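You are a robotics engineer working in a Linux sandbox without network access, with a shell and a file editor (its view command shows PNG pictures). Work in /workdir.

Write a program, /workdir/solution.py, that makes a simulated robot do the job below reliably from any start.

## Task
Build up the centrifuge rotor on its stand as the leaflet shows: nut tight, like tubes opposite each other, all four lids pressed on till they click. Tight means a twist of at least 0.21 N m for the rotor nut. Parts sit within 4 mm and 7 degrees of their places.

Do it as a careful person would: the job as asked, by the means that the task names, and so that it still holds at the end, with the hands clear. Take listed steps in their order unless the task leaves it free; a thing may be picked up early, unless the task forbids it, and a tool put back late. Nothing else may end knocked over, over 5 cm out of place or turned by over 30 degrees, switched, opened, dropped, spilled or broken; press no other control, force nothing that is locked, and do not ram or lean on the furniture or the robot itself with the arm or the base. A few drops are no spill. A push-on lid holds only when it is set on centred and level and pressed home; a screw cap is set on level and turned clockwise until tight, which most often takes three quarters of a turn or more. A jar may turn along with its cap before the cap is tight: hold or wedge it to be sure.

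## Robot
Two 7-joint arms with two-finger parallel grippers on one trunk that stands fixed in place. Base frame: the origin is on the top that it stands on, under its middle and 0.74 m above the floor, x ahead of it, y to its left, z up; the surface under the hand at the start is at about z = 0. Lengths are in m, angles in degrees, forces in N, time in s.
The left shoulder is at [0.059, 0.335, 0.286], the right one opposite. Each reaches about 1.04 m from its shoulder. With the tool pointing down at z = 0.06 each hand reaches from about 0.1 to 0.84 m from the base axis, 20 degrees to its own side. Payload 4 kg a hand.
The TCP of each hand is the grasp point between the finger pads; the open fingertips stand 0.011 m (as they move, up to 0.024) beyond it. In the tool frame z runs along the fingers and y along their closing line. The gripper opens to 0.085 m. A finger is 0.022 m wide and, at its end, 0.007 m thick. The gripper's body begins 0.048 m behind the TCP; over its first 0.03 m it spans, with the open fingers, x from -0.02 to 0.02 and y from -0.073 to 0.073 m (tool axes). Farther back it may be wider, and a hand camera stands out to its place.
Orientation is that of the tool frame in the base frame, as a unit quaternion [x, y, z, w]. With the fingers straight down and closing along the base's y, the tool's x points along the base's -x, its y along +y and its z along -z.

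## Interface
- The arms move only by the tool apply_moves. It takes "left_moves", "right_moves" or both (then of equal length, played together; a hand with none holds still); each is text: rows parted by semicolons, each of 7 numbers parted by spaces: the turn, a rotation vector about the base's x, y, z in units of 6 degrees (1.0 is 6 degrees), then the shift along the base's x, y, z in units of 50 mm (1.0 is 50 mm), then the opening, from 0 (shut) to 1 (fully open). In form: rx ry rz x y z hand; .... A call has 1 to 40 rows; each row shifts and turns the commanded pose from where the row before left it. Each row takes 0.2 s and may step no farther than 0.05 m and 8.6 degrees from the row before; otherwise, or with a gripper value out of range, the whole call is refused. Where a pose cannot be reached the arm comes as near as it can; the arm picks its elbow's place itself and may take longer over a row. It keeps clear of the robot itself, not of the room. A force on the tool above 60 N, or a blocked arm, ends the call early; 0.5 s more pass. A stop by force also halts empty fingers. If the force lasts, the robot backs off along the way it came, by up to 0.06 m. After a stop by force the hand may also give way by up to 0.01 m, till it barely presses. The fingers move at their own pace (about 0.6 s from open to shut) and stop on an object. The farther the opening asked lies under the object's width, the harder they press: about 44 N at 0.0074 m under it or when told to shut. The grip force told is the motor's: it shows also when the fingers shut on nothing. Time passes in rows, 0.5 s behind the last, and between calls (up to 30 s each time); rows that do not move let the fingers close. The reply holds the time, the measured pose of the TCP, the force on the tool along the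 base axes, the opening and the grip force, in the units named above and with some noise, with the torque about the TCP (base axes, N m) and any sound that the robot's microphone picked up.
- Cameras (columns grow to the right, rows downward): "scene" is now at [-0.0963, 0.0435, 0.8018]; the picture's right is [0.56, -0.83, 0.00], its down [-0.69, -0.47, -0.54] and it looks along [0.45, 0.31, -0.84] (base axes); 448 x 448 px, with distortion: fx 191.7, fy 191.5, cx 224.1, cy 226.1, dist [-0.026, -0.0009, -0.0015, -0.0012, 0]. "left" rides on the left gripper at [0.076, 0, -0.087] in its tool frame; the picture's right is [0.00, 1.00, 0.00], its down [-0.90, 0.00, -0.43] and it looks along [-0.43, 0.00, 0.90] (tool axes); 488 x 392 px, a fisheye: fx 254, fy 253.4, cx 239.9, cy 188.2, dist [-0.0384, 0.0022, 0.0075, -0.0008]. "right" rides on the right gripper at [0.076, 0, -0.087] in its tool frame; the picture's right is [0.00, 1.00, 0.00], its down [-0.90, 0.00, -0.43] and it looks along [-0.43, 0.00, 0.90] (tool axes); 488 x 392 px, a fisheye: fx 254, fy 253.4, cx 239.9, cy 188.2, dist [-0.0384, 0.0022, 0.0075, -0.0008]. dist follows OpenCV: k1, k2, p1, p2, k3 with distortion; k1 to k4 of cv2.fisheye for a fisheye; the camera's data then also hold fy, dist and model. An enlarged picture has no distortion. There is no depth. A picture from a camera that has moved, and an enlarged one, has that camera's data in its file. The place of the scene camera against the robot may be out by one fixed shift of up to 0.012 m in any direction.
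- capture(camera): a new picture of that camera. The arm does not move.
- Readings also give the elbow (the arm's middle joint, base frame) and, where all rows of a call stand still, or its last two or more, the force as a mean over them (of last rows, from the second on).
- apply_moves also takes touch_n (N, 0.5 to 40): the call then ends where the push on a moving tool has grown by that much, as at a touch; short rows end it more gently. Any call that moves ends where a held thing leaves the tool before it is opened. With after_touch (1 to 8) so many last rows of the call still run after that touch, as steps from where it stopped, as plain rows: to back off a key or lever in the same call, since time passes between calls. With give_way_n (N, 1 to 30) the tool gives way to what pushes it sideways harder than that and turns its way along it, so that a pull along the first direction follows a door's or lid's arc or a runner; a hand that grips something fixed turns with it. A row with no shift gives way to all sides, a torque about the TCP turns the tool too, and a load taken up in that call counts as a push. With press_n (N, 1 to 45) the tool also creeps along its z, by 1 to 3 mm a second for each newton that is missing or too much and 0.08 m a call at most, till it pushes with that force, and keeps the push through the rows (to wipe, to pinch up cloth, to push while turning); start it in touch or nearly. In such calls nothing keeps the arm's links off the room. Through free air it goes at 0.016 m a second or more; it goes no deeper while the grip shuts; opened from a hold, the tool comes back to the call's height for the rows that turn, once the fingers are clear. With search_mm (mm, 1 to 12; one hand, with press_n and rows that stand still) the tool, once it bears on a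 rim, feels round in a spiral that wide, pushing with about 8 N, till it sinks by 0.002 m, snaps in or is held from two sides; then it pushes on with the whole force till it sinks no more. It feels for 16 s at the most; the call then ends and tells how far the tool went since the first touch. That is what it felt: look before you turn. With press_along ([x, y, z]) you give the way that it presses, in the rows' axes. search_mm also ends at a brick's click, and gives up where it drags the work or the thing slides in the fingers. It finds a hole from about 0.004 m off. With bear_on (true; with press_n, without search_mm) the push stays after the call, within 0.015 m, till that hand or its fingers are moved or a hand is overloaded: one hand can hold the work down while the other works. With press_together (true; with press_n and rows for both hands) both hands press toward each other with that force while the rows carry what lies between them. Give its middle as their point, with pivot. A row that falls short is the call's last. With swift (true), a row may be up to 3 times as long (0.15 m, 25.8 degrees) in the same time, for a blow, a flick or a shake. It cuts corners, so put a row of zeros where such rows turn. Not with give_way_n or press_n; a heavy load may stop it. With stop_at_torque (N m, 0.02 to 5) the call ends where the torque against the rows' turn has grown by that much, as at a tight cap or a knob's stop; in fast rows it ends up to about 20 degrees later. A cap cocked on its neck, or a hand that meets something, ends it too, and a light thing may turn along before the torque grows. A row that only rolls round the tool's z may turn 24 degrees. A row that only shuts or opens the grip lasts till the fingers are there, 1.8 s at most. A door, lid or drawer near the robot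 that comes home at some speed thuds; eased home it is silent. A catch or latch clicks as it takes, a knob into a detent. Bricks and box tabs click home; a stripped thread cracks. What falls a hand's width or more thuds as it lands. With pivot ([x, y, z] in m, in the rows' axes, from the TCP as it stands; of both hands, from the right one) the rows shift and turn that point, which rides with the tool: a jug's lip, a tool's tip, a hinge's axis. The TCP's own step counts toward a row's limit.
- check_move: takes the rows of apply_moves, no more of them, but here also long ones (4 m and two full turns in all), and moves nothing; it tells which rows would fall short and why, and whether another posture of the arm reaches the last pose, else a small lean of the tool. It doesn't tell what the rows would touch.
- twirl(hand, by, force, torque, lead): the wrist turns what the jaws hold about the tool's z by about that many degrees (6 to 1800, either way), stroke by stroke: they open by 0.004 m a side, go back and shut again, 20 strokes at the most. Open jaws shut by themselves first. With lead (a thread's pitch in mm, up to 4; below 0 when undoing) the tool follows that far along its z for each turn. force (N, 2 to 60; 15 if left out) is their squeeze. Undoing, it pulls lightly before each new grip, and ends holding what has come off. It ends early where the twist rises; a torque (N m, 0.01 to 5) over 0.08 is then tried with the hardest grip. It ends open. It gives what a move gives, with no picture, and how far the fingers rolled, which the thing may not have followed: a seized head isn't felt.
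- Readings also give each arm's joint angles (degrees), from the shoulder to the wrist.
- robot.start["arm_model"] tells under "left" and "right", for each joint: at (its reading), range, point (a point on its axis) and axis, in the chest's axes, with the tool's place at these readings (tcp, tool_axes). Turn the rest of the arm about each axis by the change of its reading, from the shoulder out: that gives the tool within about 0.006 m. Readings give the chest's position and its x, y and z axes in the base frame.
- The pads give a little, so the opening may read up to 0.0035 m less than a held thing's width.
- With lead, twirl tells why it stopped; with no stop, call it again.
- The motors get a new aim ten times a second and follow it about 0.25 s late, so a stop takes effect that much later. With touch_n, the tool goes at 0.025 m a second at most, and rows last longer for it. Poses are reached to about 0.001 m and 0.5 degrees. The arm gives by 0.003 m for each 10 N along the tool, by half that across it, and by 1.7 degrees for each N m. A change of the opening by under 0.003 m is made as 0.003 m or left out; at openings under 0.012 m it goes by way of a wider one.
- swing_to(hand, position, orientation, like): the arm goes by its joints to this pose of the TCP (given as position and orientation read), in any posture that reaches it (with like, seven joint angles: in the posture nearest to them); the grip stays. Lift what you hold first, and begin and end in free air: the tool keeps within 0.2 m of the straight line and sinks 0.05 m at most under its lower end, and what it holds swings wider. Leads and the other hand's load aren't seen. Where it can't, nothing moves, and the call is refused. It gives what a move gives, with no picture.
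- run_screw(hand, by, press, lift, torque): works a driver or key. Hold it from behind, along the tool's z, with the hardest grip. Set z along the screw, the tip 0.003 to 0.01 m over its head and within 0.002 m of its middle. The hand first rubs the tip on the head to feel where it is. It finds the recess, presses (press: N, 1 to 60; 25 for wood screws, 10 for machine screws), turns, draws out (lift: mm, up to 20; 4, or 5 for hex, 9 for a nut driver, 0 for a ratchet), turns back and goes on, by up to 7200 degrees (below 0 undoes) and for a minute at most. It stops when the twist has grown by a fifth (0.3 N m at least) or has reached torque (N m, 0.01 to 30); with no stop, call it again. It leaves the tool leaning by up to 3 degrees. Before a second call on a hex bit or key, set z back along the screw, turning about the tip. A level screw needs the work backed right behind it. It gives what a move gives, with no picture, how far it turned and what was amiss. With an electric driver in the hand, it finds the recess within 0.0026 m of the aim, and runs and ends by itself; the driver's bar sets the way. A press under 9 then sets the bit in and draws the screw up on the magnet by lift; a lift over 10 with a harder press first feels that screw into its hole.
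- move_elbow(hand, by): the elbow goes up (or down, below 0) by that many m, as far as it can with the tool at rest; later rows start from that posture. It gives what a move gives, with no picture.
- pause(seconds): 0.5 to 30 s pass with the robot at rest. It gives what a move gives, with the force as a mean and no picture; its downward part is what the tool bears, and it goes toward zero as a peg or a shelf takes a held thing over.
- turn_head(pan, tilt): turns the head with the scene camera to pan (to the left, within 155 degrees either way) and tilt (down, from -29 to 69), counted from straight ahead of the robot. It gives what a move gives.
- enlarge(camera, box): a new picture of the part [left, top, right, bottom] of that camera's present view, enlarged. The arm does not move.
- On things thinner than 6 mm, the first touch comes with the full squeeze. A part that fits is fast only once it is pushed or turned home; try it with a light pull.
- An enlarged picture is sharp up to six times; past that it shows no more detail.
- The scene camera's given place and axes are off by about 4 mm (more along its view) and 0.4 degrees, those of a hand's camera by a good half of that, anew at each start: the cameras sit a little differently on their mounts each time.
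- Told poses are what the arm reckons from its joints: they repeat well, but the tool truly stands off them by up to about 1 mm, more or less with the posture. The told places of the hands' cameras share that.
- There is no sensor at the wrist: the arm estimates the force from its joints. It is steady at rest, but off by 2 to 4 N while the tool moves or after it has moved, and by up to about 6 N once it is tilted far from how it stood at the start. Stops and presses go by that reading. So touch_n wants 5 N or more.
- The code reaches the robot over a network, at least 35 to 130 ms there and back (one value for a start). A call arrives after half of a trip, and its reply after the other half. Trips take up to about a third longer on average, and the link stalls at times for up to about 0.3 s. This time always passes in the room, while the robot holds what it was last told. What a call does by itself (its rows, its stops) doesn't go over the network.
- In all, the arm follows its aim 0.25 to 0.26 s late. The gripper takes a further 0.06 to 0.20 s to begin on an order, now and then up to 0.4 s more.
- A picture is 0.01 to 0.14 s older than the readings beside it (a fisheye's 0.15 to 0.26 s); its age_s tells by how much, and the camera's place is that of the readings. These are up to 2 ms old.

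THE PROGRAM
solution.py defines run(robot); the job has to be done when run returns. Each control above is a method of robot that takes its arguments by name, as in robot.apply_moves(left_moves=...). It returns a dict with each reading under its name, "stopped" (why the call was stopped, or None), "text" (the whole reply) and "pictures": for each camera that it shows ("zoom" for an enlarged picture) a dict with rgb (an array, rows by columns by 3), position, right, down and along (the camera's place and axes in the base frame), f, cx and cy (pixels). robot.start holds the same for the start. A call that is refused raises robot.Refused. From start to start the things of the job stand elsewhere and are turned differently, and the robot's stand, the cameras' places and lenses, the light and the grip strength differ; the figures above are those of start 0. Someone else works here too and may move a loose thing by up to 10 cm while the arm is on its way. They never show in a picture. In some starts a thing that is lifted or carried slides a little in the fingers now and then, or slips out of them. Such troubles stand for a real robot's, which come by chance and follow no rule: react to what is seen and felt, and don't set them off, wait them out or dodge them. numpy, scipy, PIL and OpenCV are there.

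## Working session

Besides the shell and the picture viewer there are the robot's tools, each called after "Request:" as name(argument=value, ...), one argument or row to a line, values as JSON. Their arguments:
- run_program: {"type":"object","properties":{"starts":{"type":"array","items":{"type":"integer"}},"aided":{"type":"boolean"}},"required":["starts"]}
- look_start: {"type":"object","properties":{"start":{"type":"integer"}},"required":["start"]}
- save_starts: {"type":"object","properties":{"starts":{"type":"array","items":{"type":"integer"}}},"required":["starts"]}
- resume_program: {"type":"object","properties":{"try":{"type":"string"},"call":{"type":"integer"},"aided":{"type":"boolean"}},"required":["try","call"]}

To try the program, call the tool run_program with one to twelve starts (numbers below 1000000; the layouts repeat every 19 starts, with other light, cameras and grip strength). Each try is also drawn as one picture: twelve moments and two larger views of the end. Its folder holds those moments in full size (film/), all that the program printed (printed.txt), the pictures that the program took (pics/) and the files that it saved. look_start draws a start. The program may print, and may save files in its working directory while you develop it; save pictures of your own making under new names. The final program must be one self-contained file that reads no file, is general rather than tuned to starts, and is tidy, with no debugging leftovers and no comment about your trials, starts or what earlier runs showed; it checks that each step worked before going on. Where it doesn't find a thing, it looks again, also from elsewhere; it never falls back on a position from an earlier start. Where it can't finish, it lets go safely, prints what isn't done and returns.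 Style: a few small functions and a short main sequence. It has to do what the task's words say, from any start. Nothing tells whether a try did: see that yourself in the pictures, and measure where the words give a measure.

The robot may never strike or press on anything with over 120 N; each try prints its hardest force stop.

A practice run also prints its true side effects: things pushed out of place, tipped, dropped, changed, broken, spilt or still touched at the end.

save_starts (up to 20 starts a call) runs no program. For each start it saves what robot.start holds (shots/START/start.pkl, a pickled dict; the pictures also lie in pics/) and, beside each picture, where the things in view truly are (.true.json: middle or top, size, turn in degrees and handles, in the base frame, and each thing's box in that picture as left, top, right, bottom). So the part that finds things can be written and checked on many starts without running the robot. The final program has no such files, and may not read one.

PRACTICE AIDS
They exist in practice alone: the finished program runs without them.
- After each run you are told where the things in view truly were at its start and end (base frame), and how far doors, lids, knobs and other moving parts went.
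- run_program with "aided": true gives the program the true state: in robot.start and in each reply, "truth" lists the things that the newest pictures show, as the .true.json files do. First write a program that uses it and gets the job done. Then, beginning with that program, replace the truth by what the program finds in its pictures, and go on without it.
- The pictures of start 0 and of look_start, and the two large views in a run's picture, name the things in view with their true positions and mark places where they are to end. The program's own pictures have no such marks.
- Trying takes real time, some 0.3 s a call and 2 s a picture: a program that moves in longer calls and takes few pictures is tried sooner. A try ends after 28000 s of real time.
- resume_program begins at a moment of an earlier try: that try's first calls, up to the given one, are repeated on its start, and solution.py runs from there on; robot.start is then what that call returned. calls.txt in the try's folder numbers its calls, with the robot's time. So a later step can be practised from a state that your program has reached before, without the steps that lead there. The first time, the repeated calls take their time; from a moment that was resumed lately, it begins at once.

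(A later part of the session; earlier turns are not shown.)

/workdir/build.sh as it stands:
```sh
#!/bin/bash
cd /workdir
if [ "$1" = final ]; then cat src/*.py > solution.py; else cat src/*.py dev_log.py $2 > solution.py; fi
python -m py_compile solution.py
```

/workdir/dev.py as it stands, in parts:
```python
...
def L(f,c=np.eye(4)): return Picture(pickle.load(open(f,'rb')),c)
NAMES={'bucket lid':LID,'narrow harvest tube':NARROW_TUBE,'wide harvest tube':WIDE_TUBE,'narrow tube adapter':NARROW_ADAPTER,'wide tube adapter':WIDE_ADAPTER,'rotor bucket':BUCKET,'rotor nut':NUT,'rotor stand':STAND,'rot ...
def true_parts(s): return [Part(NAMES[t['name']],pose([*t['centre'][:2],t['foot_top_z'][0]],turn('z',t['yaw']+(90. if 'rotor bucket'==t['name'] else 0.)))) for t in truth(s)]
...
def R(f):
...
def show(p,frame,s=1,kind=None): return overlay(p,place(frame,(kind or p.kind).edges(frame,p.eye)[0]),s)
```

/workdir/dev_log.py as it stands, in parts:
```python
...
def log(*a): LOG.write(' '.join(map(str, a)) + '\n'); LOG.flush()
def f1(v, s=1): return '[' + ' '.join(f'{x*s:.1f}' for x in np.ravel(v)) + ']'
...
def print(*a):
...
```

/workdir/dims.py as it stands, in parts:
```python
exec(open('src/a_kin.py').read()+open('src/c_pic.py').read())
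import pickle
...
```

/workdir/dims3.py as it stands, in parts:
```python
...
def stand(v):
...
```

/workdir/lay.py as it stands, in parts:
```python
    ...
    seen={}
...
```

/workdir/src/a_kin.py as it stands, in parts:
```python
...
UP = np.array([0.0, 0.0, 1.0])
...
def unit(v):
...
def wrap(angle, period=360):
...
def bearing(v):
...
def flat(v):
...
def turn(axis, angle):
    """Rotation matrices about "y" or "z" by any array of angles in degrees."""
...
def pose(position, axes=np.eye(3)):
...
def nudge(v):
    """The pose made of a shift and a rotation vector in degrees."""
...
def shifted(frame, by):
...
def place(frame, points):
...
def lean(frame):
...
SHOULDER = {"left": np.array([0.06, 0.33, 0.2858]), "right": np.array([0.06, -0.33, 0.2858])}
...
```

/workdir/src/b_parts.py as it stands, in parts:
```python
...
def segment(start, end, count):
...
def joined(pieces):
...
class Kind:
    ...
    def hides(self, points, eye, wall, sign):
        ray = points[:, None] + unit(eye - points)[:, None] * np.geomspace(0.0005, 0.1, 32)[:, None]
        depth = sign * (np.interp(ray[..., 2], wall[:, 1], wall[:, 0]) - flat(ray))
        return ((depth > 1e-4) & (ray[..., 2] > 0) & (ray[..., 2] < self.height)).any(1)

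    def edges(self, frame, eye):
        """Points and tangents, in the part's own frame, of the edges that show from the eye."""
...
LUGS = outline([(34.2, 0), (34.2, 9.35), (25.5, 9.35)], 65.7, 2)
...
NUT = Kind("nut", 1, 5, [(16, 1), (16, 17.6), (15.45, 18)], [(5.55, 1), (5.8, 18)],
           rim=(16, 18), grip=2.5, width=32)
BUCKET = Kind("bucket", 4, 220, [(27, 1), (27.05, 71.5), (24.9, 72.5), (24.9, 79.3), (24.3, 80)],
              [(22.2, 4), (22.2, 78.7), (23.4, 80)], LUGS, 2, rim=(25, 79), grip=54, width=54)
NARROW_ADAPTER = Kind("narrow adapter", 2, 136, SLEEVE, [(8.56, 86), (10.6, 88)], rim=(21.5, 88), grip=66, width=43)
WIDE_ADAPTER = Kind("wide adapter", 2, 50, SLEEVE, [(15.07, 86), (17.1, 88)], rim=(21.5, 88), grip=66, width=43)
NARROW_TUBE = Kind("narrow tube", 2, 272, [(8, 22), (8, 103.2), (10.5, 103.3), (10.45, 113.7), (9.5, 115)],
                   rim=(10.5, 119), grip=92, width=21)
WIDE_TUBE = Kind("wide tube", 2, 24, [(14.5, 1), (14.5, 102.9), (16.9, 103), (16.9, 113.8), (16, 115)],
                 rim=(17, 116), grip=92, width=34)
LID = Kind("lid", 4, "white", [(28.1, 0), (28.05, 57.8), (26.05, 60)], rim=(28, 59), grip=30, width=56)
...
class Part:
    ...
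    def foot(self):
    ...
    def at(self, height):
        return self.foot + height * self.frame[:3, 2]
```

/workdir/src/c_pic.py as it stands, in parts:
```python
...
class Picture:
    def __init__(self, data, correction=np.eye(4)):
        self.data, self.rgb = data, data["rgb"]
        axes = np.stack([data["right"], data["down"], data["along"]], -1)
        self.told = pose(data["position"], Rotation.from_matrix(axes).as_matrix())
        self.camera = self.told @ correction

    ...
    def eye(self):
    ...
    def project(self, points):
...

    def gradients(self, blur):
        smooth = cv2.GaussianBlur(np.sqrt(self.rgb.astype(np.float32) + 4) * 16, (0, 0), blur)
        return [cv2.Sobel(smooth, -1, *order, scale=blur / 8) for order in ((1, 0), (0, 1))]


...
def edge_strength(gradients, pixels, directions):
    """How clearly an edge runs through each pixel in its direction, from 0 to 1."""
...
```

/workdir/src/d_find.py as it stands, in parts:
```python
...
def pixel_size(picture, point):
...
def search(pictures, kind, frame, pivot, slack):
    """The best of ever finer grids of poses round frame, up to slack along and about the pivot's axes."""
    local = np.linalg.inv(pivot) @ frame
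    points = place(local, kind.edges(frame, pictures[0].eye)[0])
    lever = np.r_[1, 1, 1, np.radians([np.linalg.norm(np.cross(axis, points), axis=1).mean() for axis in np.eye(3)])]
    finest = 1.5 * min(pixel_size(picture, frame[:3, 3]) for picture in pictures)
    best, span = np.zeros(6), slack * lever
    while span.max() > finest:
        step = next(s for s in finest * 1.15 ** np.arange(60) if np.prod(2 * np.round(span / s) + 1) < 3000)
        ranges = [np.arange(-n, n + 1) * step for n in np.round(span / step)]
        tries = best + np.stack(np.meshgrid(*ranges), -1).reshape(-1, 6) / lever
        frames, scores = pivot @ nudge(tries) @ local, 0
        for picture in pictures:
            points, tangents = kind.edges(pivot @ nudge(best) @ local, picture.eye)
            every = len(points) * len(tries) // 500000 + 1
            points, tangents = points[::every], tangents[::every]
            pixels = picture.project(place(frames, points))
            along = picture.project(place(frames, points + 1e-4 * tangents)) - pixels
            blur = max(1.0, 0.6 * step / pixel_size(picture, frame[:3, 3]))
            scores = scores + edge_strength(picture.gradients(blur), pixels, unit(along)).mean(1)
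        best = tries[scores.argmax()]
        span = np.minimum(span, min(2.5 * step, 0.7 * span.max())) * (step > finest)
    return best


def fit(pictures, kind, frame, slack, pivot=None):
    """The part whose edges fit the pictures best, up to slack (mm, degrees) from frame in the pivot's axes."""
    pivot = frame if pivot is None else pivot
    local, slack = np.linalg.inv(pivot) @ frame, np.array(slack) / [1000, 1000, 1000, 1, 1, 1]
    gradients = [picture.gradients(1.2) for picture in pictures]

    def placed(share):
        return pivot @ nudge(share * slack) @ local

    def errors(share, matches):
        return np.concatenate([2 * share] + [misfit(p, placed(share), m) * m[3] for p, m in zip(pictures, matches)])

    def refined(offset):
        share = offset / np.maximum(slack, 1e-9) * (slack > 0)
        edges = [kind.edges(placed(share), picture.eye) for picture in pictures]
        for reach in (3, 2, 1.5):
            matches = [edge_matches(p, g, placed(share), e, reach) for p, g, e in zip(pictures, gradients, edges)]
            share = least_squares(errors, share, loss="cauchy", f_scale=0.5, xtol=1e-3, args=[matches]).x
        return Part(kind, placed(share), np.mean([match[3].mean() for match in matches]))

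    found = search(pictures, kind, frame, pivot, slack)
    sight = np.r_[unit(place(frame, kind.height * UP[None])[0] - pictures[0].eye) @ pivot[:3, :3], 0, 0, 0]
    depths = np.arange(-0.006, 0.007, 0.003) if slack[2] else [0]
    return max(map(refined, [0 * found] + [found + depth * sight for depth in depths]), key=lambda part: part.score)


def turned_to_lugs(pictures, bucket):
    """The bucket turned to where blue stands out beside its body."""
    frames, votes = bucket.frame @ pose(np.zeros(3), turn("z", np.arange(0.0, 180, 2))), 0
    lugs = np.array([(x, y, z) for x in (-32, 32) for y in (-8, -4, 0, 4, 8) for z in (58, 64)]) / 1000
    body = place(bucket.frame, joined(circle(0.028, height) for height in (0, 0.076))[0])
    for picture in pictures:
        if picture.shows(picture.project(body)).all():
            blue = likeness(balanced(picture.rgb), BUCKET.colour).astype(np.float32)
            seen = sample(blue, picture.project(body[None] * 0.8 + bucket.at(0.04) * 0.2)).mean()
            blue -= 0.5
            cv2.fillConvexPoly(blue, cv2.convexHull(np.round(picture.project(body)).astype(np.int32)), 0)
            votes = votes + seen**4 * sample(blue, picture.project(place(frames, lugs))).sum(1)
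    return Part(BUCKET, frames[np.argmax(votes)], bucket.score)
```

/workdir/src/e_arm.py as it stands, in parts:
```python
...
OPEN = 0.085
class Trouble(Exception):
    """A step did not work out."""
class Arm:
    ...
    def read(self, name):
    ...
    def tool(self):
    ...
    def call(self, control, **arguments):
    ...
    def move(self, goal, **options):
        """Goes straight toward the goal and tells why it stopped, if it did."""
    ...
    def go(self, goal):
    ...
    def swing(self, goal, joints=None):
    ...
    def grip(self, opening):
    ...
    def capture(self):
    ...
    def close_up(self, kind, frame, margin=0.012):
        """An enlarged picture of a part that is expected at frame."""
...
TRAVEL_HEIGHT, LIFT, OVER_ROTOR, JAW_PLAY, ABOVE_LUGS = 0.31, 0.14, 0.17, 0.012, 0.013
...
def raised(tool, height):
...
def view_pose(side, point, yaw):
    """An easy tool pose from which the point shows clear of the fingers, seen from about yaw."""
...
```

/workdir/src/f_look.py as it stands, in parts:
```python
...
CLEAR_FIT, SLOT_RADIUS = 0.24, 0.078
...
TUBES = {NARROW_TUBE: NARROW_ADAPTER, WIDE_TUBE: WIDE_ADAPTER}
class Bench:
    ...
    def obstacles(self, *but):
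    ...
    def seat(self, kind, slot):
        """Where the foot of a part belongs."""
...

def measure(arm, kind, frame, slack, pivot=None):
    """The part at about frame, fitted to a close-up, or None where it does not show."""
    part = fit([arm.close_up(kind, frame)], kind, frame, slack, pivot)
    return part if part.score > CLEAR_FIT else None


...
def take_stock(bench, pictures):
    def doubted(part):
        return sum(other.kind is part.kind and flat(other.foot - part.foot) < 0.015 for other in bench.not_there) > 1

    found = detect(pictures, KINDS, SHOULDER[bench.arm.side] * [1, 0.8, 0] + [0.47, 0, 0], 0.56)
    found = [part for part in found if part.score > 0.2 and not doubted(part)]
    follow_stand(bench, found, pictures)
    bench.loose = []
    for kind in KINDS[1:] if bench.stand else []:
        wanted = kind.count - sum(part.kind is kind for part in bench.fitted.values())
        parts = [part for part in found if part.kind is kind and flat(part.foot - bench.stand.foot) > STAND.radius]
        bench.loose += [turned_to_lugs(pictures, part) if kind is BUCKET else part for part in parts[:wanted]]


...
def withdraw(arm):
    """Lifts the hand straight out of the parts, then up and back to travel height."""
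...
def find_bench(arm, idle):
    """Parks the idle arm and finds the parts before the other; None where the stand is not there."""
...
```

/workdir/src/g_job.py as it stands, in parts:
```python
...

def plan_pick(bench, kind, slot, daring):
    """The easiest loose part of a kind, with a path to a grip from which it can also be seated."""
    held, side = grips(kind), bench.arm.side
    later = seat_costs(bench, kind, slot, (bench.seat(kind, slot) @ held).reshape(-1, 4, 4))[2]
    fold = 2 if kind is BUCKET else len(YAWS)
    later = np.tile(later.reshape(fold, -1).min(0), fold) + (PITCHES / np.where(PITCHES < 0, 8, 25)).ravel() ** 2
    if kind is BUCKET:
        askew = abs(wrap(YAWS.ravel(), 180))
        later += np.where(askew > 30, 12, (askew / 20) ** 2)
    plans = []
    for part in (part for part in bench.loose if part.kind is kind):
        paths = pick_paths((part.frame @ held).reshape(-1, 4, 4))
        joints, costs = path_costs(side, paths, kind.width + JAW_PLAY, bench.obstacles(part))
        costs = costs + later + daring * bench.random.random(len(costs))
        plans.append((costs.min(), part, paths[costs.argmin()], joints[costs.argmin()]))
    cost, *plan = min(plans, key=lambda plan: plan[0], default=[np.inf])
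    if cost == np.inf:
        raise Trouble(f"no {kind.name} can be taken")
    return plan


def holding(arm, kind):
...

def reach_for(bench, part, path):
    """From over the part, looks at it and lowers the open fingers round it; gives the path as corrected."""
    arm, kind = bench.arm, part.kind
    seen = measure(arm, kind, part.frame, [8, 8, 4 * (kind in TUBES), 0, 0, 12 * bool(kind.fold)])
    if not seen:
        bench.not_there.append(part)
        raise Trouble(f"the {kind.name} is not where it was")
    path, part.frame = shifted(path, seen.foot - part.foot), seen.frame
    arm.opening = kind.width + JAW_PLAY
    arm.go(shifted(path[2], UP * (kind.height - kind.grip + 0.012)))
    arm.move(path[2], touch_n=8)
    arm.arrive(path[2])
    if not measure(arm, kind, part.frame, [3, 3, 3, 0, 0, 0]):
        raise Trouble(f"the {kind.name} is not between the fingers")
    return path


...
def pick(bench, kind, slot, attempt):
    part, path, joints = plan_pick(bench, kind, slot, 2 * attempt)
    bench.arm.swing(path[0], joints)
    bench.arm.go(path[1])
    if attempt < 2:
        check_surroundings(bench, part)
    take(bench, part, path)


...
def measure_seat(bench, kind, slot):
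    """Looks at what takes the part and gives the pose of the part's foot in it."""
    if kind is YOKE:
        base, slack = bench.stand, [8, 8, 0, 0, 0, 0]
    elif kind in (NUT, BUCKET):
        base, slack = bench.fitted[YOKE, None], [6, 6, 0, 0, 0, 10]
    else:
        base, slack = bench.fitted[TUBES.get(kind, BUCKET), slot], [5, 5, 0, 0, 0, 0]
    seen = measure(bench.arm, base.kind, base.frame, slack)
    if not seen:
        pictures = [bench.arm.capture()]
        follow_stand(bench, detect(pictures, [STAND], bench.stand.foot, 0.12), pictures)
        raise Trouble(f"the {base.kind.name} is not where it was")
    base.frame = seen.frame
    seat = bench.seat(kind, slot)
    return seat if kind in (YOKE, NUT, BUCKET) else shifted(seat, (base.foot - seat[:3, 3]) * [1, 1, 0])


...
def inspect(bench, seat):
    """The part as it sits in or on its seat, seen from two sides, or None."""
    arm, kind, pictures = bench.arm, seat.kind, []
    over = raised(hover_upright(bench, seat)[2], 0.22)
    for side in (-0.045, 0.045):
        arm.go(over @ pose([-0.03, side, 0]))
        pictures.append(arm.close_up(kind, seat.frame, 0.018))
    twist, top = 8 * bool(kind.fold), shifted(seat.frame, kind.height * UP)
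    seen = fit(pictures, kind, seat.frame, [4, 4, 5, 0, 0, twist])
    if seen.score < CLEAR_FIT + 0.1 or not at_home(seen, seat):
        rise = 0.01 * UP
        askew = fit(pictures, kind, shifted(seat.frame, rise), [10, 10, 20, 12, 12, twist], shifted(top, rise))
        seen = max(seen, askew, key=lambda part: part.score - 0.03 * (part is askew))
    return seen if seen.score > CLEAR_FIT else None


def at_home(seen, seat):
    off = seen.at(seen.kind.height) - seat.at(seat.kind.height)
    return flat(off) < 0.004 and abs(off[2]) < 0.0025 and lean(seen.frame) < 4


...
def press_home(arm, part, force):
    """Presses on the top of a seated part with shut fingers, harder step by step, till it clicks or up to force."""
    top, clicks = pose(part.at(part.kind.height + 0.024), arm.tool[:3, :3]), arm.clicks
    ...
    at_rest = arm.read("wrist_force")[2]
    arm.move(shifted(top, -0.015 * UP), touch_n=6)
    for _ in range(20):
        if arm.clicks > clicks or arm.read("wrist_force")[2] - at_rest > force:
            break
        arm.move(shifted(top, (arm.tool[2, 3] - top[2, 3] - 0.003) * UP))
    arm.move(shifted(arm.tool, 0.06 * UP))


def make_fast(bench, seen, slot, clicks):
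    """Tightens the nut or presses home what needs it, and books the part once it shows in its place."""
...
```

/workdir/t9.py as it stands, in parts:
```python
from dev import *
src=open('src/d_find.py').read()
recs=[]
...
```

View /workdir/pics/v.png

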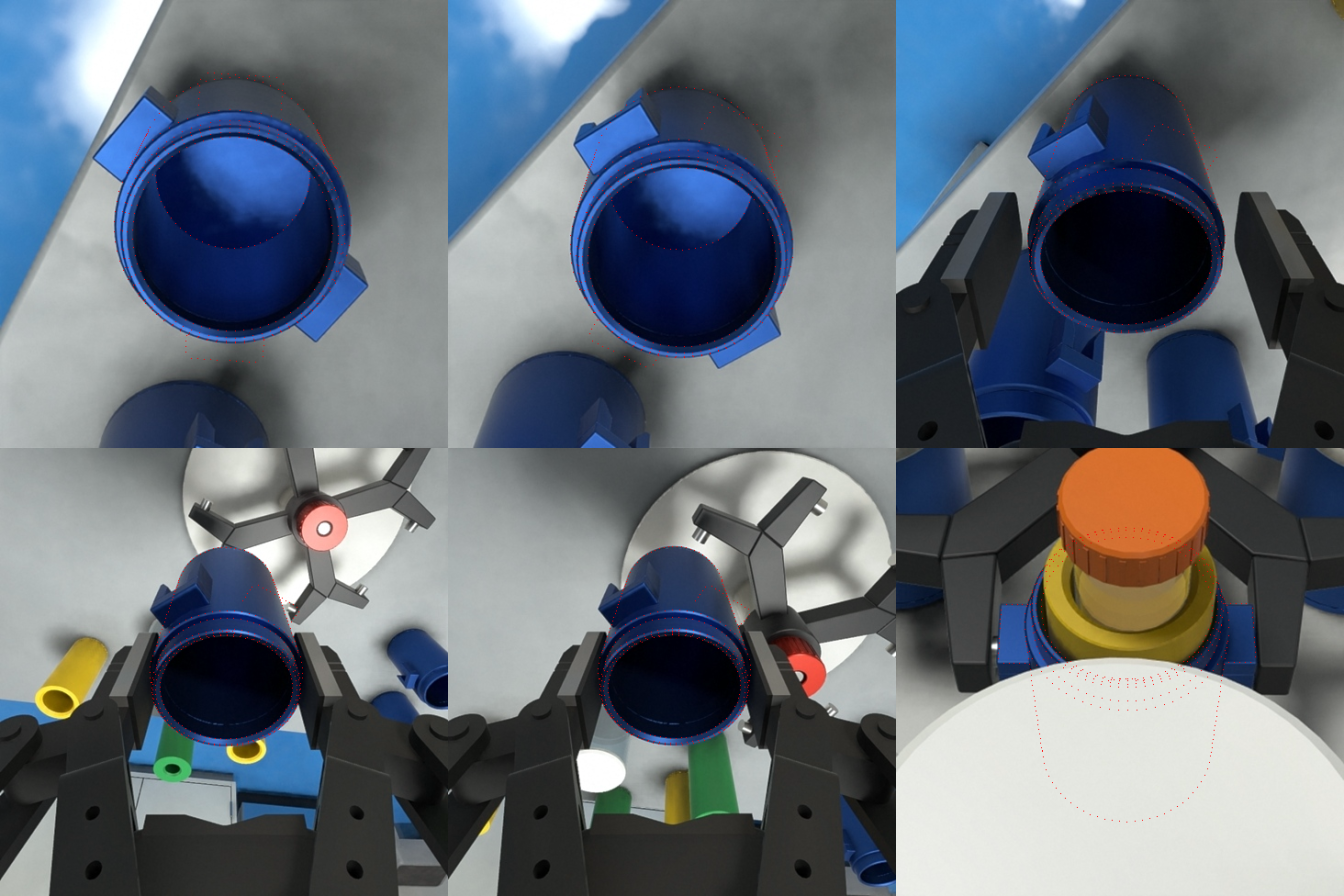

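```bash
cd /workdir && cat > t10.py <<'E'
from dev import *
def lug_scan(p,frame,blur,post):
    g=p.gradients(blur); eye=p.eye; out=[]
    pts,tan=LUGS
    if post: pts,tan=joined([LUGS]+[segment(np.array([x,y,post])/1e3,np.array([x,y,65.7])/1e3,5) for x in(-34.2,34.2) for y in(-9.35,9.35)])
    yaws=np.arange(0.,180,1)
    for f in frame@pose(np.zeros(3),turn('z',yaws)):
        vis=~BUCKET.hides(pts,place(np.linalg.inv(f),eye[None])[0],BUCKET.outside,1)
        px=p.project(place(f,pts)); d=unit(p.project(place(f,pts+1e-4*tan))-px)
        out.append((edge_strength(g,px[None],d[None])[0]*vis).sum()/(vis.sum()+5))
    out=np.array(out); b=out.argmax(); far=abs(wrap(yaws-yaws[b],180))>12
    return bearing((frame@pose(np.zeros(3),turn('z',yaws[b])))[:3,0]),out[b],out[far].max()
recs=[]
for f in sorted(glob.glob('runs/01[134]_start*/f*.pkl')):
    p=R(f); d=p.data
    if p.kind is not BUCKET or d['score']<.4 or d['slack'][0]>12: continue
    c=Part(BUCKET,d['result']).at(.04); t=[t for t in d['truth'] if t['name']=='rotor bucket' and np.linalg.norm(t['centre']-c)<.003]
    if t: recs.append((f,p,t[0]['yaw']+90,'held' if d['pivot'] is not None else 'seat' if d['result'][2,3]>.005 else 'over' if d['slack'][0]==8 else 'near'))
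for blur,post in((1.2,0),(1.2,52),(2,52)):
    res={}
    for f,p,y,w in recs:
        a,s,s2=lug_scan(p,p.data['result'],blur,post); res.setdefault(w,[]).append((wrap(a-y,180),s,s2))
    for w,v in res.items():
        v=np.array(v); ok=abs(v[:,0])<4
        print(blur,post,w,len(v),'bad',(~ok).sum(),'rms %.1f'%np.sqrt((v[ok,0]**2).mean()),'score min/med %.2f %.2f'%(v[ok,1].min(),np.median(v[ok,1])),'margin min %.2f'%(v[ok,1]-v[ok,2]).min(),np.round(v[~ok],2).tolist()[:6])
E
timeout 500 python -u t10.py
```

```text
1.2 0 over 30 bad 0 rms 0.6 score min/med 0.55 0.60 margin min 0.41 []
1.2 0 held 35 bad 0 rms 0.7 score min/med 0.16 0.55 margin min 0.02 []
1.2 0 seat 56 bad 0 rms 0.5 score min/med 0.27 0.62 margin min 0.18 []
1.2 0 near 26 bad 0 rms 0.6 score min/med 0.39 0.55 margin min 0.24 []
1.2 52 over 30 bad 0 rms 0.5 score min/med 0.49 0.53 margin min 0.36 []
1.2 52 held 35 bad 0 rms 0.5 score min/med 0.15 0.50 margin min 0.03 []
1.2 52 seat 56 bad 0 rms 0.6 score min/med 0.24 0.52 margin min 0.15 []
1.2 52 near 26 bad 0 rms 0.5 score min/med 0.38 0.49 margin min 0.20 []
2 52 over 30 bad 0 rms 0.5 score min/med 0.50 0.55 margin min 0.37 []
2 52 held 35 bad 0 rms 0.6 score min/med 0.16 0.48 margin min 0.01 []
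2 52 seat 56 bad 0 rms 0.6 score min/med 0.23 0.52 margin min 0.12 []
2 52 near 26 bad 0 rms 0.6 score min/med 0.41 0.50 margin min 0.19 []
```

```bash
cd /workdir && sed -n '496,499p' runs/014_start39/calls.txt | cut -c1-250; cat > x_slip.py <<'E'

def run(robot):
    robot.start = robot.capture(camera='left')
    arm = Arm(robot, 'left'); t = arm.tool
    arm.grip(0.056 - 0.003)
    log('force', arm.read('grasp_force'))
    arm.move(shifted(t, LIFT * UP))
    for i in range(4):
        arm.capture()
    arm.move(raised(arm.tool, .31)); arm.grip(OPEN)
    for i in range(2):
        arm.capture(); arm.call('pause', seconds=2)
E
./build.sh dev x_slip.py
```

```text
496 1028.0 s apply_moves
497 1028.1 s enlarge
498 1029.5 s apply_moves
499 1031.1 s apply_moves
```

Request:
resume_program(
  try="014_start39",
  call=497,
  aided=true,
)

```text
start 39: the program crashed; ended at 1028 s after 1 calls; force stops 0; side effects: none; picture: runs/015_start39/film.png
truly, at the start (base frame, m): rotor stand middle [0.541, 0.267, 0.056], turned 180.0 degrees; rotor yoke middle [0.782, 0.223, 0.017], turned -177.0 degrees; rotor bucket middle [0.371, 0.425, 0.04], turned -101.0 degrees; wide tube adapter middle [0.668, 0.524, 0.044], turned -85.0 degrees; wide harvest tube middle [0.242, 0.299, 0.058], turned 29.0 degrees; rotor bucket middle [0.365, 0.312, 0.04], turned -14.0 degrees; narrow tube adapter middle [0.851, 0.507, 0.044], turned 174.0 degrees; narrow harvest tube middle [0.386, 0.228, 0.063], turned 178.0 degrees; rotor bucket middle [0.582, 0.51, 0.04], turned -82.0 degrees; wide tube adapter middle [0.774, 0.468, 0.044], turned 33.0 degrees; wide harvest tube middle [0.184, 0.274, 0.058], turned -79.0 degrees; rotor bucket middle [0.141, 0.196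, 0.04], turned 84.0 degrees; narrow tube adapter middle [0.725, 0.384, 0.044], turned -57.0 degrees; narrow harvest tube middle [0.322, 0.23, 0.063], turned 178.0 degrees; rotor nut middle [0.5, 0.441, 0.009], turned 166.0 degrees; bucket lid middle [0.16, 0.447, 0.03], turned 11.0 degrees
truly, at the end (base frame, m): rotor stand middle [0.541, 0.267, 0.056], turned 180.0 degrees; rotor yoke middle [0.541, 0.267, 0.078], turned -140.0 degrees; rotor bucket middle [0.48, 0.217, 0.053], turned -140.0 degrees; wide tube adapter middle [0.492, 0.327, 0.061], turned -103.0 degrees; wide harvest tube middle [0.491, 0.328, 0.079], turned 159.0 degrees; rotor bucket middle [0.491, 0.327, 0.053], turned -50.0 degrees; narrow tube adapter middle [0.48, 0.217, 0.061], turned -144.0 degrees; narrow harvest tube middle [0.602, 0.316, 0.079], turned -162.0 degrees; rotor bucket middle [0.602, 0.317, 0.053], turned -140.0 degrees; wide tube adapter middle [0.592, 0.207, 0.061], turned 15.0 degrees; wide harvest tube middle [0.591, 0.207, 0.079], turned 21.0 degrees; rotor bucket middle [0.592, 0.207, 0.053], turned 129.0 degrees; narrow tube adapter middle [0.602, 0.316, 0.061], turned -52.0 degrees; narrow harvest tube middle [0.48, 0.218, 0.079], turned -172.0 degrees; rotor nut middle [0.541, 0.267, 0.104], turned 158.0 degrees; bucket lid middle [0.16, 0.447, 0.03], turned 11.0 degrees
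Traceback (most recent call last):
  File "solution.py", line 1094, in run
    arm = Arm(robot, 'left'); t = arm.tool
  File "solution.py", line 454, in __init__
    self.mount, self.correction = np.linalg.inv(self.tool) @ self.wide.told, np.eye(4)
                                                ^^^^^^^^^
  File "solution.py", line 461, in tool
    return pose(self.read("position"), Rotation.from_quat(self.read("orientation")).as_matrix())
                ~~~~~~~~~^^^^^^^^^^^^
  File "solution.py", line 457, in read
    return np.array(self.reply[f"{self.side}_{name}"])
                    ~~~~~~~~~~^^^^^^^^^^^^^^^^^^^^^^^
KeyError: 'left_position'
```

```bash
cd /workdir && sed -i "s/robot.start = robot.capture(camera='left')/robot.start = {**robot.pause(seconds=0.5), **robot.capture(camera='left')}/" x_slip.py && ./build.sh dev x_slip.py
```

```text
(no output)
```

Request:
resume_program(
  try="014_start39",
  call=497,
)

```text
start 39: the program ran to its end; ended at 1041 s after 14 calls; force stops 0; side effects: none; picture: runs/016_start39/film.png
truly, at the start (base frame, m): rotor stand middle [0.541, 0.267, 0.056], turned 180.0 degrees; rotor yoke middle [0.782, 0.223, 0.017], turned -177.0 degrees; rotor bucket middle [0.371, 0.425, 0.04], turned -101.0 degrees; wide tube adapter middle [0.668, 0.524, 0.044], turned -85.0 degrees; wide harvest tube middle [0.242, 0.299, 0.058], turned 29.0 degrees; rotor bucket middle [0.365, 0.312, 0.04], turned -14.0 degrees; narrow tube adapter middle [0.851, 0.507, 0.044], turned 174.0 degrees; narrow harvest tube middle [0.386, 0.228, 0.063], turned 178.0 degrees; rotor bucket middle [0.582, 0.51, 0.04], turned -82.0 degrees; wide tube adapter middle [0.774, 0.468, 0.044], turned 33.0 degrees;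 wide harvest tube middle [0.184, 0.274, 0.058], turned -79.0 degrees; rotor bucket middle [0.141, 0.196, 0.04], turned 84.0 degrees; narrow tube adapter middle [0.725, 0.384, 0.044], turned -57.0 degrees; narrow harvest tube middle [0.322, 0.23, 0.063], turned 178.0 degrees; rotor nut middle [0.5, 0.441, 0.009], turned 166.0 degrees; bucket lid middle [0.16, 0.447, 0.03], turned 11.0 degrees
truly, at the end (base frame, m): rotor stand middle [0.541, 0.267, 0.056], turned 180.0 degrees; rotor yoke middle [0.541, 0.267, 0.078], turned -140.0 degrees; rotor bucket middle [0.48, 0.217, 0.053], turned -140.0 degrees; wide tube adapter middle [0.492, 0.327, 0.061], turned -103.0 degrees; wide harvest tube middle [0.491, 0.328, 0.079], turned 159.0 degrees; rotor bucket middle [0.491, 0.327, 0.053], turned -50.0 degrees; narrow tube adapter middle [0.48, 0.217, 0.061], turned -144.0 degrees; narrow harvest tube middle [0.602, 0.316, 0.079], turned -162.0 degrees; rotor bucket middle [0.602, 0.317, 0.053], turned -140.0 degrees; wide tube adapter middle [0.592, 0.207, 0.061], turned 15.0 degrees; wide harvest tube middle [0.591, 0.207, 0.079], turned 21.0 degrees; rotor bucket middle [0.592, 0.207, 0.053], turned 129.0 degrees; narrow tube adapter middle [0.602, 0.316, 0.061], turned -52.0 degrees; narrow harvest tube middle [0.48, 0.218, 0.079], turned -172.0 degrees; rotor nut middle [0.541, 0.267, 0.104], turned 158.0 degrees; bucket lid middle [0.16, 0.447, 0.03], turned 11.0 degrees
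```

```bash
cd /workdir && d=$(ls -d runs/*_start39 | tail -1) && cut -c1-200 $d/log.txt && python pm.py 3 440 $d/w*.pkl
```

```text
1 apply  t=1030.6/4 p=[827.9 368.5 54.6] F=[0.9 -2.2 -0.6] w=55.8  
force 17.0
2 apply  t=1032.6/8 p=[827.6 369.0 193.9] F=[1.8 -0.9 -0.5] w=55.8  
7 apply  t=1034.7/14 p=[828.0 369.1 309.9] F=[1.7 -1.0 0.1] w=55.8  
8 apply  t=1035.9/15 p=[828.0 369.1 310.3] F=[0.9 -1.2 -0.2] w=85.0  ['heard: thud']
```

View /workdir/pics/v.png

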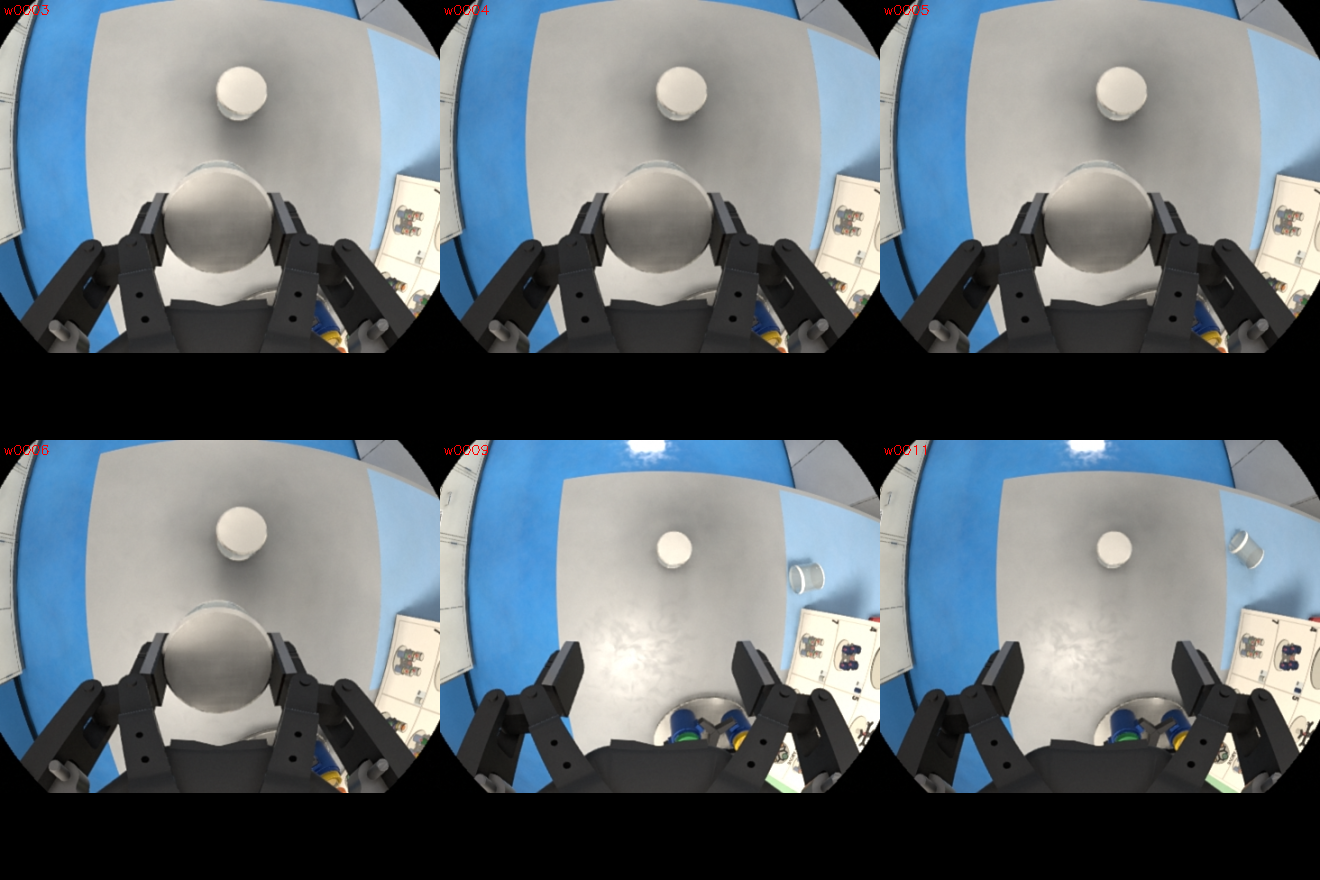

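```bash
cd /workdir && cat > x_slip.py <<'E'

def run(robot):
    robot.start = {**robot.pause(seconds=0.5), **robot.capture(camera='left')}
    arm = Arm(robot, 'left'); t = arm.tool
    for k in range(12):
        arm.grip(0.056 - 0.012)
        log('force', arm.read('grasp_force'))
        arm.move(shifted(t, LIFT * UP))
        if not holding(arm, LID): break
        arm.move(shifted(t, .003 * UP)); arm.move(t); arm.grip(.068)
    for i in range(3):
        arm.capture(); arm.call('pause', seconds=1)
E
./build.sh dev x_slip.py
```

```text
(no output)
```

Request:
resume_program(
  try="014_start39",
  call=497,
)

```text
start 39: the program ran to its end; ended at 1119 s after 68 calls; force stops 0; side effects: none; picture: runs/017_start39/film.png
truly, at the start (base frame, m): rotor stand middle [0.541, 0.267, 0.056], turned 180.0 degrees; rotor yoke middle [0.782, 0.223, 0.017], turned -177.0 degrees; rotor bucket middle [0.371, 0.425, 0.04], turned -101.0 degrees; wide tube adapter middle [0.668, 0.524, 0.044], turned -85.0 degrees; wide harvest tube middle [0.242, 0.299, 0.058], turned 29.0 degrees; rotor bucket middle [0.365, 0.312, 0.04], turned -14.0 degrees; narrow tube adapter middle [0.851, 0.507, 0.044], turned 174.0 degrees; narrow harvest tube middle [0.386, 0.228, 0.063], turned 178.0 degrees; rotor bucket middle [0.582, 0.51, 0.04], turned -82.0 degrees; wide tube adapter middle [0.774, 0.468, 0.044], turned 33.0 degrees; wide harvest tube middle [0.184, 0.274, 0.058], turned -79.0 degrees; rotor bucket middle [0.141, 0.196, 0.04], turned 84.0 degrees; narrow tube adapter middle [0.725, 0.384, 0.044], turned -57.0 degrees; narrow harvest tube middle [0.322, 0.23, 0.063], turned 178.0 degrees; rotor nut middle [0.5, 0.441, 0.009], turned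 166.0 degrees; bucket lid middle [0.16, 0.447, 0.03], turned 11.0 degrees
truly, at the end (base frame, m): rotor stand middle [0.541, 0.267, 0.056], turned 180.0 degrees; rotor yoke middle [0.541, 0.267, 0.078], turned -140.0 degrees; rotor bucket middle [0.48, 0.217, 0.053], turned -140.0 degrees; wide tube adapter middle [0.492, 0.327, 0.061], turned -103.0 degrees; wide harvest tube middle [0.491, 0.328, 0.079], turned 159.0 degrees; rotor bucket middle [0.491, 0.327, 0.053], turned -50.0 degrees; narrow tube adapter middle [0.48, 0.217, 0.061], turned -144.0 degrees; narrow harvest tube middle [0.602, 0.316, 0.079], turned -162.0 degrees; rotor bucket middle [0.602, 0.317, 0.053], turned -140.0 degrees; wide tube adapter middle [0.592, 0.207, 0.061], turned 15.0 degrees; wide harvest tube middle [0.591, 0.207, 0.079], turned 21.0 degrees; rotor bucket middle [0.592, 0.207, 0.053], turned 129.0 degrees; narrow tube adapter middle [0.602, 0.316, 0.061], turned -52.0 degrees; narrow harvest tube middle [0.48, 0.218, 0.079], turned -172.0 degrees; rotor nut middle [0.541, 0.267, 0.104], turned 158.0 degrees; bucket lid middle [0.16, 0.447, 0.03], turned 11.0 degrees
```

```bash
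cd /workdir && d=$(ls -d runs/*_start39 | tail -1) && cut -c1-200 $d/log.txt | grep -v "w=6[78]" | head -50
```

```text
1 apply  t=1030.4/3 p=[827.9 368.6 54.6] F=[1.4 -1.7 -0.3] w=55.8  
force 31.6
2 apply  t=1032.4/5 p=[827.6 368.7 194.1] F=[2.4 -1.2 0.3] w=55.8  
3 apply  t=1034.4/7 p=[828.2 369.1 57.6] F=[2.4 -2.7 -0.3] w=55.8  
4 apply  t=1035.3/8 p=[827.6 368.4 54.5] F=[2.9 -2.0 -0.4] w=55.8  
6 apply  t=1037.7/11 p=[827.6 368.4 54.6] F=[2.5 -1.8 0.0] w=55.4  
force 31.9
7 apply  t=1039.7/13 p=[828.6 368.3 194.0] F=[1.4 -1.2 0.3] w=55.4  
8 apply  t=1041.7/16 p=[828.2 369.1 56.7] F=[2.4 -0.9 -0.4] w=55.4  
9 apply  t=1042.6/17 p=[827.4 368.5 54.9] F=[2.4 0.0 -0.4] w=55.4  
11 apply  t=1044.6/19 p=[828.2 368.3 55.4] F=[2.7 -1.3 1.1] w=55.4  
force 31.4
12 apply  t=1046.6/22 p=[828.0 369.1 193.7] F=[2.8 -1.2 -1.3] w=55.4  
13 apply  t=1048.5/24 p=[828.0 368.6 57.6] F=[1.4 -2.9 -0.6] w=55.4  
14 apply  t=1049.5/26 p=[828.4 368.7 55.5] F=[2.1 -1.6 1.1] w=55.4  
16 apply  t=1051.5/27 p=[828.0 368.9 55.1] F=[1.6 -1.4 1.3] w=55.4  
force 31.2
17 apply  t=1053.4/30 p=[828.0 367.8 194.5] F=[1.7 -2.1 -1.7] w=55.4  
18 apply  t=1055.4/33 p=[827.9 368.5 56.9] F=[2.2 -0.4 1.0] w=55.4  
19 apply  t=1056.4/34 p=[827.9 368.7 55.1] F=[3.1 -0.8 0.6] w=55.4  
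21 apply  t=1058.6/36 p=[827.9 368.7 55.1] F=[3.1 -0.8 0.8] w=55.4  
force 31.7
22 apply  t=1060.6/39 p=[827.8 368.3 193.9] F=[1.3 -0.4 -0.6] w=55.4  
23 apply  t=1062.5/41 p=[828.2 369.0 58.2] F=[1.8 -0.7 -0.3] w=55.4  
24 apply  t=1063.5/43 p=[828.5 368.9 55.0] F=[2.8 -2.7 1.8] w=55.4  
26 apply  t=1065.7/45 p=[828.3 369.0 54.1] F=[2.4 -0.8 1.1] w=55.4  
force 32.1
27 apply  t=1067.6/47 p=[827.5 368.2 194.7] F=[1.7 0.2 -1.2] w=55.4  
28 apply  t=1069.6/50 p=[827.6 368.6 56.8] F=[1.3 -0.5 -0.1] w=55.4  
29 apply  t=1070.6/51 p=[828.7 368.9 54.5] F=[0.8 -0.9 -0.1] w=55.4  
31 apply  t=1072.8/53 p=[828.7 368.7 54.7] F=[1.1 -1.1 0.5] w=55.4  
force 31.4
32 apply  t=1074.8/56 p=[827.6 368.7 194.1] F=[1.8 -1.1 -0.2] w=55.4  
33 apply  t=1076.8/59 p=[828.1 368.4 58.4] F=[3.0 -1.3 0.0] w=55.4  
34 apply  t=1077.8/60 p=[828.2 368.7 55.0] F=[2.2 -0.6 2.0] w=55.4  
36 apply  t=1079.9/63 p=[828.3 368.9 53.8] F=[1.6 -0.3 -0.4] w=55.4  
force 31.7
37 apply  t=1081.9/66 p=[827.9 368.6 194.5] F=[0.4 -1.0 0.0] w=55.4  
38 apply  t=1083.9/69 p=[827.7 368.3 57.5] F=[2.5 -1.1 -2.2] w=55.4  
39 apply  t=1084.9/70 p=[828.1 368.8 54.2] F=[1.9 -0.7 -1.0] w=55.4  
41 apply  t=1086.8/72 p=[827.7 368.7 54.5] F=[1.7 -2.0 -1.0] w=55.0  
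force 31.9
42 apply  t=1088.8/75 p=[828.6 369.2 194.5] F=[1.5 0.1 -0.9] w=55.0  
43 apply  t=1090.8/78 p=[828.0 368.1 57.4] F=[3.8 -1.5 -1.6] w=55.0  
44 apply  t=1091.8/79 p=[828.0 367.9 54.9] F=[2.3 -2.4 -0.8] w=55.0  
46 apply  t=1093.9/81 p=[828.0 368.0 55.1] F=[2.3 -2.2 -0.2] w=55.0  
force 31.6
47 apply  t=1095.9/84 p=[827.9 369.1 194.5] F=[2.2 -1.5 0.2] w=55.0  
48 apply  t=1097.9/87 p=[827.5 368.7 57.2] F=[1.6 -0.4 -0.6] w=55.0  
49 apply  t=1098.8/88 p=[828.6 368.5 55.1] F=[1.2 -1.7 0.5] w=55.0  
```

```bash
cd /workdir && python - <<'E'
import re
def sub(f,a,b,c=1):
    s=open(f).read(); assert a in s,(f,a); open(f,'w').write(s.replace(a,b) if c==0 else s.replace(a,b,c))
sub('src/b_parts.py',"np.geomspace(0.0005, 0.1, 32)","np.geomspace(0.0005, 0.25, 44)")
sub('src/b_parts.py','''        return self.foot + height * self.frame[:3, 2]
''','''        return self.foot + height * self.frame[:3, 2]

    def hides(self, points, eye):
        local = place(np.linalg.inv(self.frame), np.r_[points, [eye]])
        return self.kind.hides(local[:-1], local[-1], self.kind.outside, 1)
''')
sub('src/c_pic.py','''        self.data, self.rgb = data, data["rgb"]
''','''        self.data, self.rgb, self.screens = data, data["rgb"], []
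''')
sub('src/c_pic.py','''    def gradients(self, blur):''','''    def edges(self, kind, frame):
        """The edges of a part that neither it nor the parts in screens hide."""
        points, tangents = kind.edges(frame, self.eye)
        hidden = np.zeros(len(points), bool)
        for screen in self.screens:
            hidden |= screen.hides(place(frame, points), self.eye)
        keep = ~hidden | (hidden.mean() > 0.9)
        return points[keep], tangents[keep]

    def strength(self, gradients, frames, edges):
        """How clearly the edges of a part show at each of the frames, point by point."""
        pixels = self.project(place(frames, edges[0]))
        along = self.project(place(frames, edges[0] + 1e-4 * edges[1])) - pixels
        return edge_strength(gradients, pixels, unit(along))

    def gradients(self, blur):''')
sub('src/d_find.py','''            points, tangents = kind.edges(pivot @ nudge(best) @ local, picture.eye)
            every = len(points) * len(tries) // 500000 + 1
            points, tangents = points[::every], tangents[::every]
            pixels = picture.project(place(frames, points))
            along = picture.project(place(frames, points + 1e-4 * tangents)) - pixels
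            blur = max(1.0, 0.6 * step / pixel_size(picture, frame[:3, 3]))
            scores = scores + edge_strength(picture.gradients(blur), pixels, unit(along)).mean(1)
''','''            points, tangents = picture.edges(kind, pivot @ nudge(best) @ local)
            every = len(points) * len(tries) // 500000 + 1
            gradients = picture.gradients(max(1.0, 0.6 * step / pixel_size(picture, frame[:3, 3])))
            scores = scores + picture.strength(gradients, frames, (points[::every], tangents[::every])).mean(1)
''')
sub('src/d_find.py',"edges = [kind.edges(placed(share), picture.eye) for picture in pictures]","edges = [picture.edges(kind, placed(share)) for picture in pictures]")
s=open('src/d_find.py').read(); s=s[:s.index('def turned_to_lugs')]+'''def turned_to_lugs(pictures, bucket):
    """The bucket turned to where its lugs show clearly, if they do."""
    frames, scores = bucket.frame @ pose(np.zeros(3), turn("z", np.arange(-90.0, 90, 0.5))), 0
    for picture in pictures:
        shown = np.array([~bucket.hides(points, picture.eye) for points in place(frames, LUGS[0])])
        scores = scores + (picture.strength(picture.gradients(1.2), frames, LUGS) * shown).sum(1) / (shown.sum(1) + 5)
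    return Part(BUCKET, frames[scores.argmax()], bucket.score) if scores.max() > 0.25 * len(pictures) else bucket
'''
s=s.replace("    return max(map(refined, [0 * found] + [found + depth * sight for depth in depths]), key=lambda part: part.score)\n",
"""    part = max(map(refined, [0 * found] + [found + depth * sight for depth in depths]), key=lambda part: part.score)
    return turned_to_lugs(pictures, part) if kind is BUCKET and slack[5] else part
""")
open('src/d_find.py','w').write(s)
sub('src/f_look.py','''def measure(arm, kind, frame, slack, pivot=None):
    """The part at about frame, fitted to a close-up, or None where it does not show."""
    part = fit([arm.close_up(kind, frame)], kind, frame, slack, pivot)
    return part if part.score > CLEAR_FIT else None
''','''def close_up(bench, part, margin=0.012):
    """An enlarged picture of the part, with the parts that may hide some of it."""
    picture = bench.arm.close_up(part.kind, part.frame, margin)
    carried = [Part(bench.taken.kind, bench.arm.tool @ bench.held)] if bench.taken else []
    near = [other for other in bench.obstacles(part, bench.stand) if flat(other.foot - part.foot) < 0.09]
    picture.screens = near + carried
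    return picture


def measure(bench, part, slack):
    """The part fitted anew to a close-up, or None where it does not show."""
    seen = fit([close_up(bench, part)], part.kind, part.frame, slack)
    return seen if seen.score > CLEAR_FIT else None
''')
sub('src/f_look.py',"bench.loose += [turned_to_lugs(pictures, part) if kind is BUCKET else part for part in parts[:wanted]]","bench.loose += parts[:wanted]")
f='src/g_job.py'
sub(f,"def plan_pick(bench, kind, slot, daring):","def plan_pick(bench, kind, slot, parts, daring):")
sub(f,"for part in (part for part in bench.loose if part.kind is kind):","for part in parts:")
sub(f,'''    seen = measure(arm, kind, part.frame, [8, 8, 4 * (kind in TUBES), 0, 0, 12 * bool(kind.fold)])
    if not seen:
        bench.not_there.append(part)
        raise Trouble(f"the {kind.name} is not where it was")
    path, part.frame = shifted(path, seen.foot - part.foot), seen.frame
''','''    before = part.foot
    look_at(bench, part)
    path = shifted(path, part.foot - before)
''')
sub(f,'''def reach_for(''','''def look_at(bench, part):
    seen = measure(bench, part, [8, 8, 4 * (part.kind in TUBES), 0, 0, 12 * bool(part.kind.fold)])
    if not seen:
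        bench.not_there.append(part)
        raise Trouble(f"the {part.kind.name} is not where it was")
    part.frame = seen.frame


def reach_for(''')
sub(f,"if not measure(arm, kind, part.frame, [3, 3, 3, 0, 0, 0]):","if not measure(bench, part, [3, 3, 3, 0, 0, 0]):")
sub(f,'''    part, path, joints = plan_pick(bench, kind, slot, 2 * attempt)
    bench.arm.swing(path[0], joints)
    bench.arm.go(path[1])
''','''    parts = [part for part in bench.loose if part.kind is kind]
    for turn_known in (kind is not BUCKET, True):
        part, path, joints = plan_pick(bench, kind, slot, parts, 2 * attempt)
        withdraw(bench.arm)
        bench.arm.swing(path[0], joints)
        bench.arm.go(path[1])
        if turn_known:
            break
        look_at(bench, part)
        parts = [part]
''')
sub(f,"seen = measure(bench.arm, base.kind, base.frame, slack)","seen = measure(bench, base, slack)")
sub(f,"pictures.append(arm.close_up(kind, seat.frame, 0.018))","pictures.append(close_up(bench, seat, 0.018))")
sub(f,'''    return flat(off) < 0.004 and abs(off[2]) < 0.0025 and lean(seen.frame) < 4
''','''    turned = abs(wrap(bearing(seen.frame[:3, 0]) - bearing(seat.frame[:3, 0]), 180)) * (seen.kind is BUCKET)
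    return flat(off) < 0.004 and abs(off[2]) < 0.0025 and lean(seen.frame) < 4 and turned < 5
''')
sub(f,'''    arm.move(shifted(top, -0.015 * UP), touch_n=6)
    for _ in range(20):
        if arm.clicks > clicks or arm.read("wrist_force")[2] - at_rest > force:
            break
        arm.move(shifted(top, (arm.tool[2, 3] - top[2, 3] - 0.003) * UP))
    arm.move(shifted(arm.tool, 0.06 * UP))
''','''    arm.move(shifted(top, -0.015 * UP), touch_n=6)
    pushed = np.zeros(3)
    while arm.clicks == clicks and arm.read("wrist_force")[2] - at_rest < force and pushed[2] > -0.06:
        step = (top - arm.tool)[:3, 3] * [1, 1, 0] - 0.003 * UP
        arm.move(shifted(arm.tool, step))
        pushed += step
    arm.move(shifted(arm.tool, -pushed))
    arm.move(shifted(arm.tool, 0.03 * UP))
''')
E
cat > x_drop.py <<'E'

def run(robot):
    arms = [Arm(robot, side) for side in ("left", "right")][::1 if robot.start["head pan, tilt"][0] > 0 else -1]
    bench = find_bench(*arms); arm = bench.arm
    rng = np.random.default_rng(int(abs(bench.stand.foot[0]) * 1e5))
    for kind in (NUT, BUCKET, NARROW_ADAPTER, WIDE_ADAPTER, LID, LID, NARROW_TUBE, WIDE_TUBE):
        try:
            parts = [p for p in bench.loose if p.kind is kind]
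            part, path, joints = plan_pick(bench, kind, 0 if kind is not NUT else None, parts, 0)
            arm.swing(path[0], joints); arm.go(path[1]); path = reach_for(bench, part, path)
            arm.grip(kind.width - .012); bench.loose.remove(part)
            h = rng.uniform(.05, .22); arm.move(shifted(path[2], h * UP)); log('DROP', kind.name, round(h, 3), f1(part.foot, 1e3))
            arm.grip(kind.width + .02)
        except Trouble as e: print(e)
        withdraw(arm)
    arm.call('pause', seconds=5)
    arm.grip(OPEN); outward = np.sign(SHOULDER[arm.side][1])
    spots = [(x, y) for y, order in ((-0.18, 1), (0.12, -1)) for x in (0.14, 0.36, 0.58, 0.8)[::order]]
    log('SURVEY')
    for yaw, offset in ((0, 0), (70, 0.08)):
        for x, y in spots:
            arm.swing(view_pose(arm.side, SHOULDER[arm.side] * [1, 1, 0] + [x + offset, y * outward, 0], yaw))
            arm.call("pause", seconds=0.5); arm.capture()
E
./build.sh dev x_drop.py
```

```text
(no output)
```

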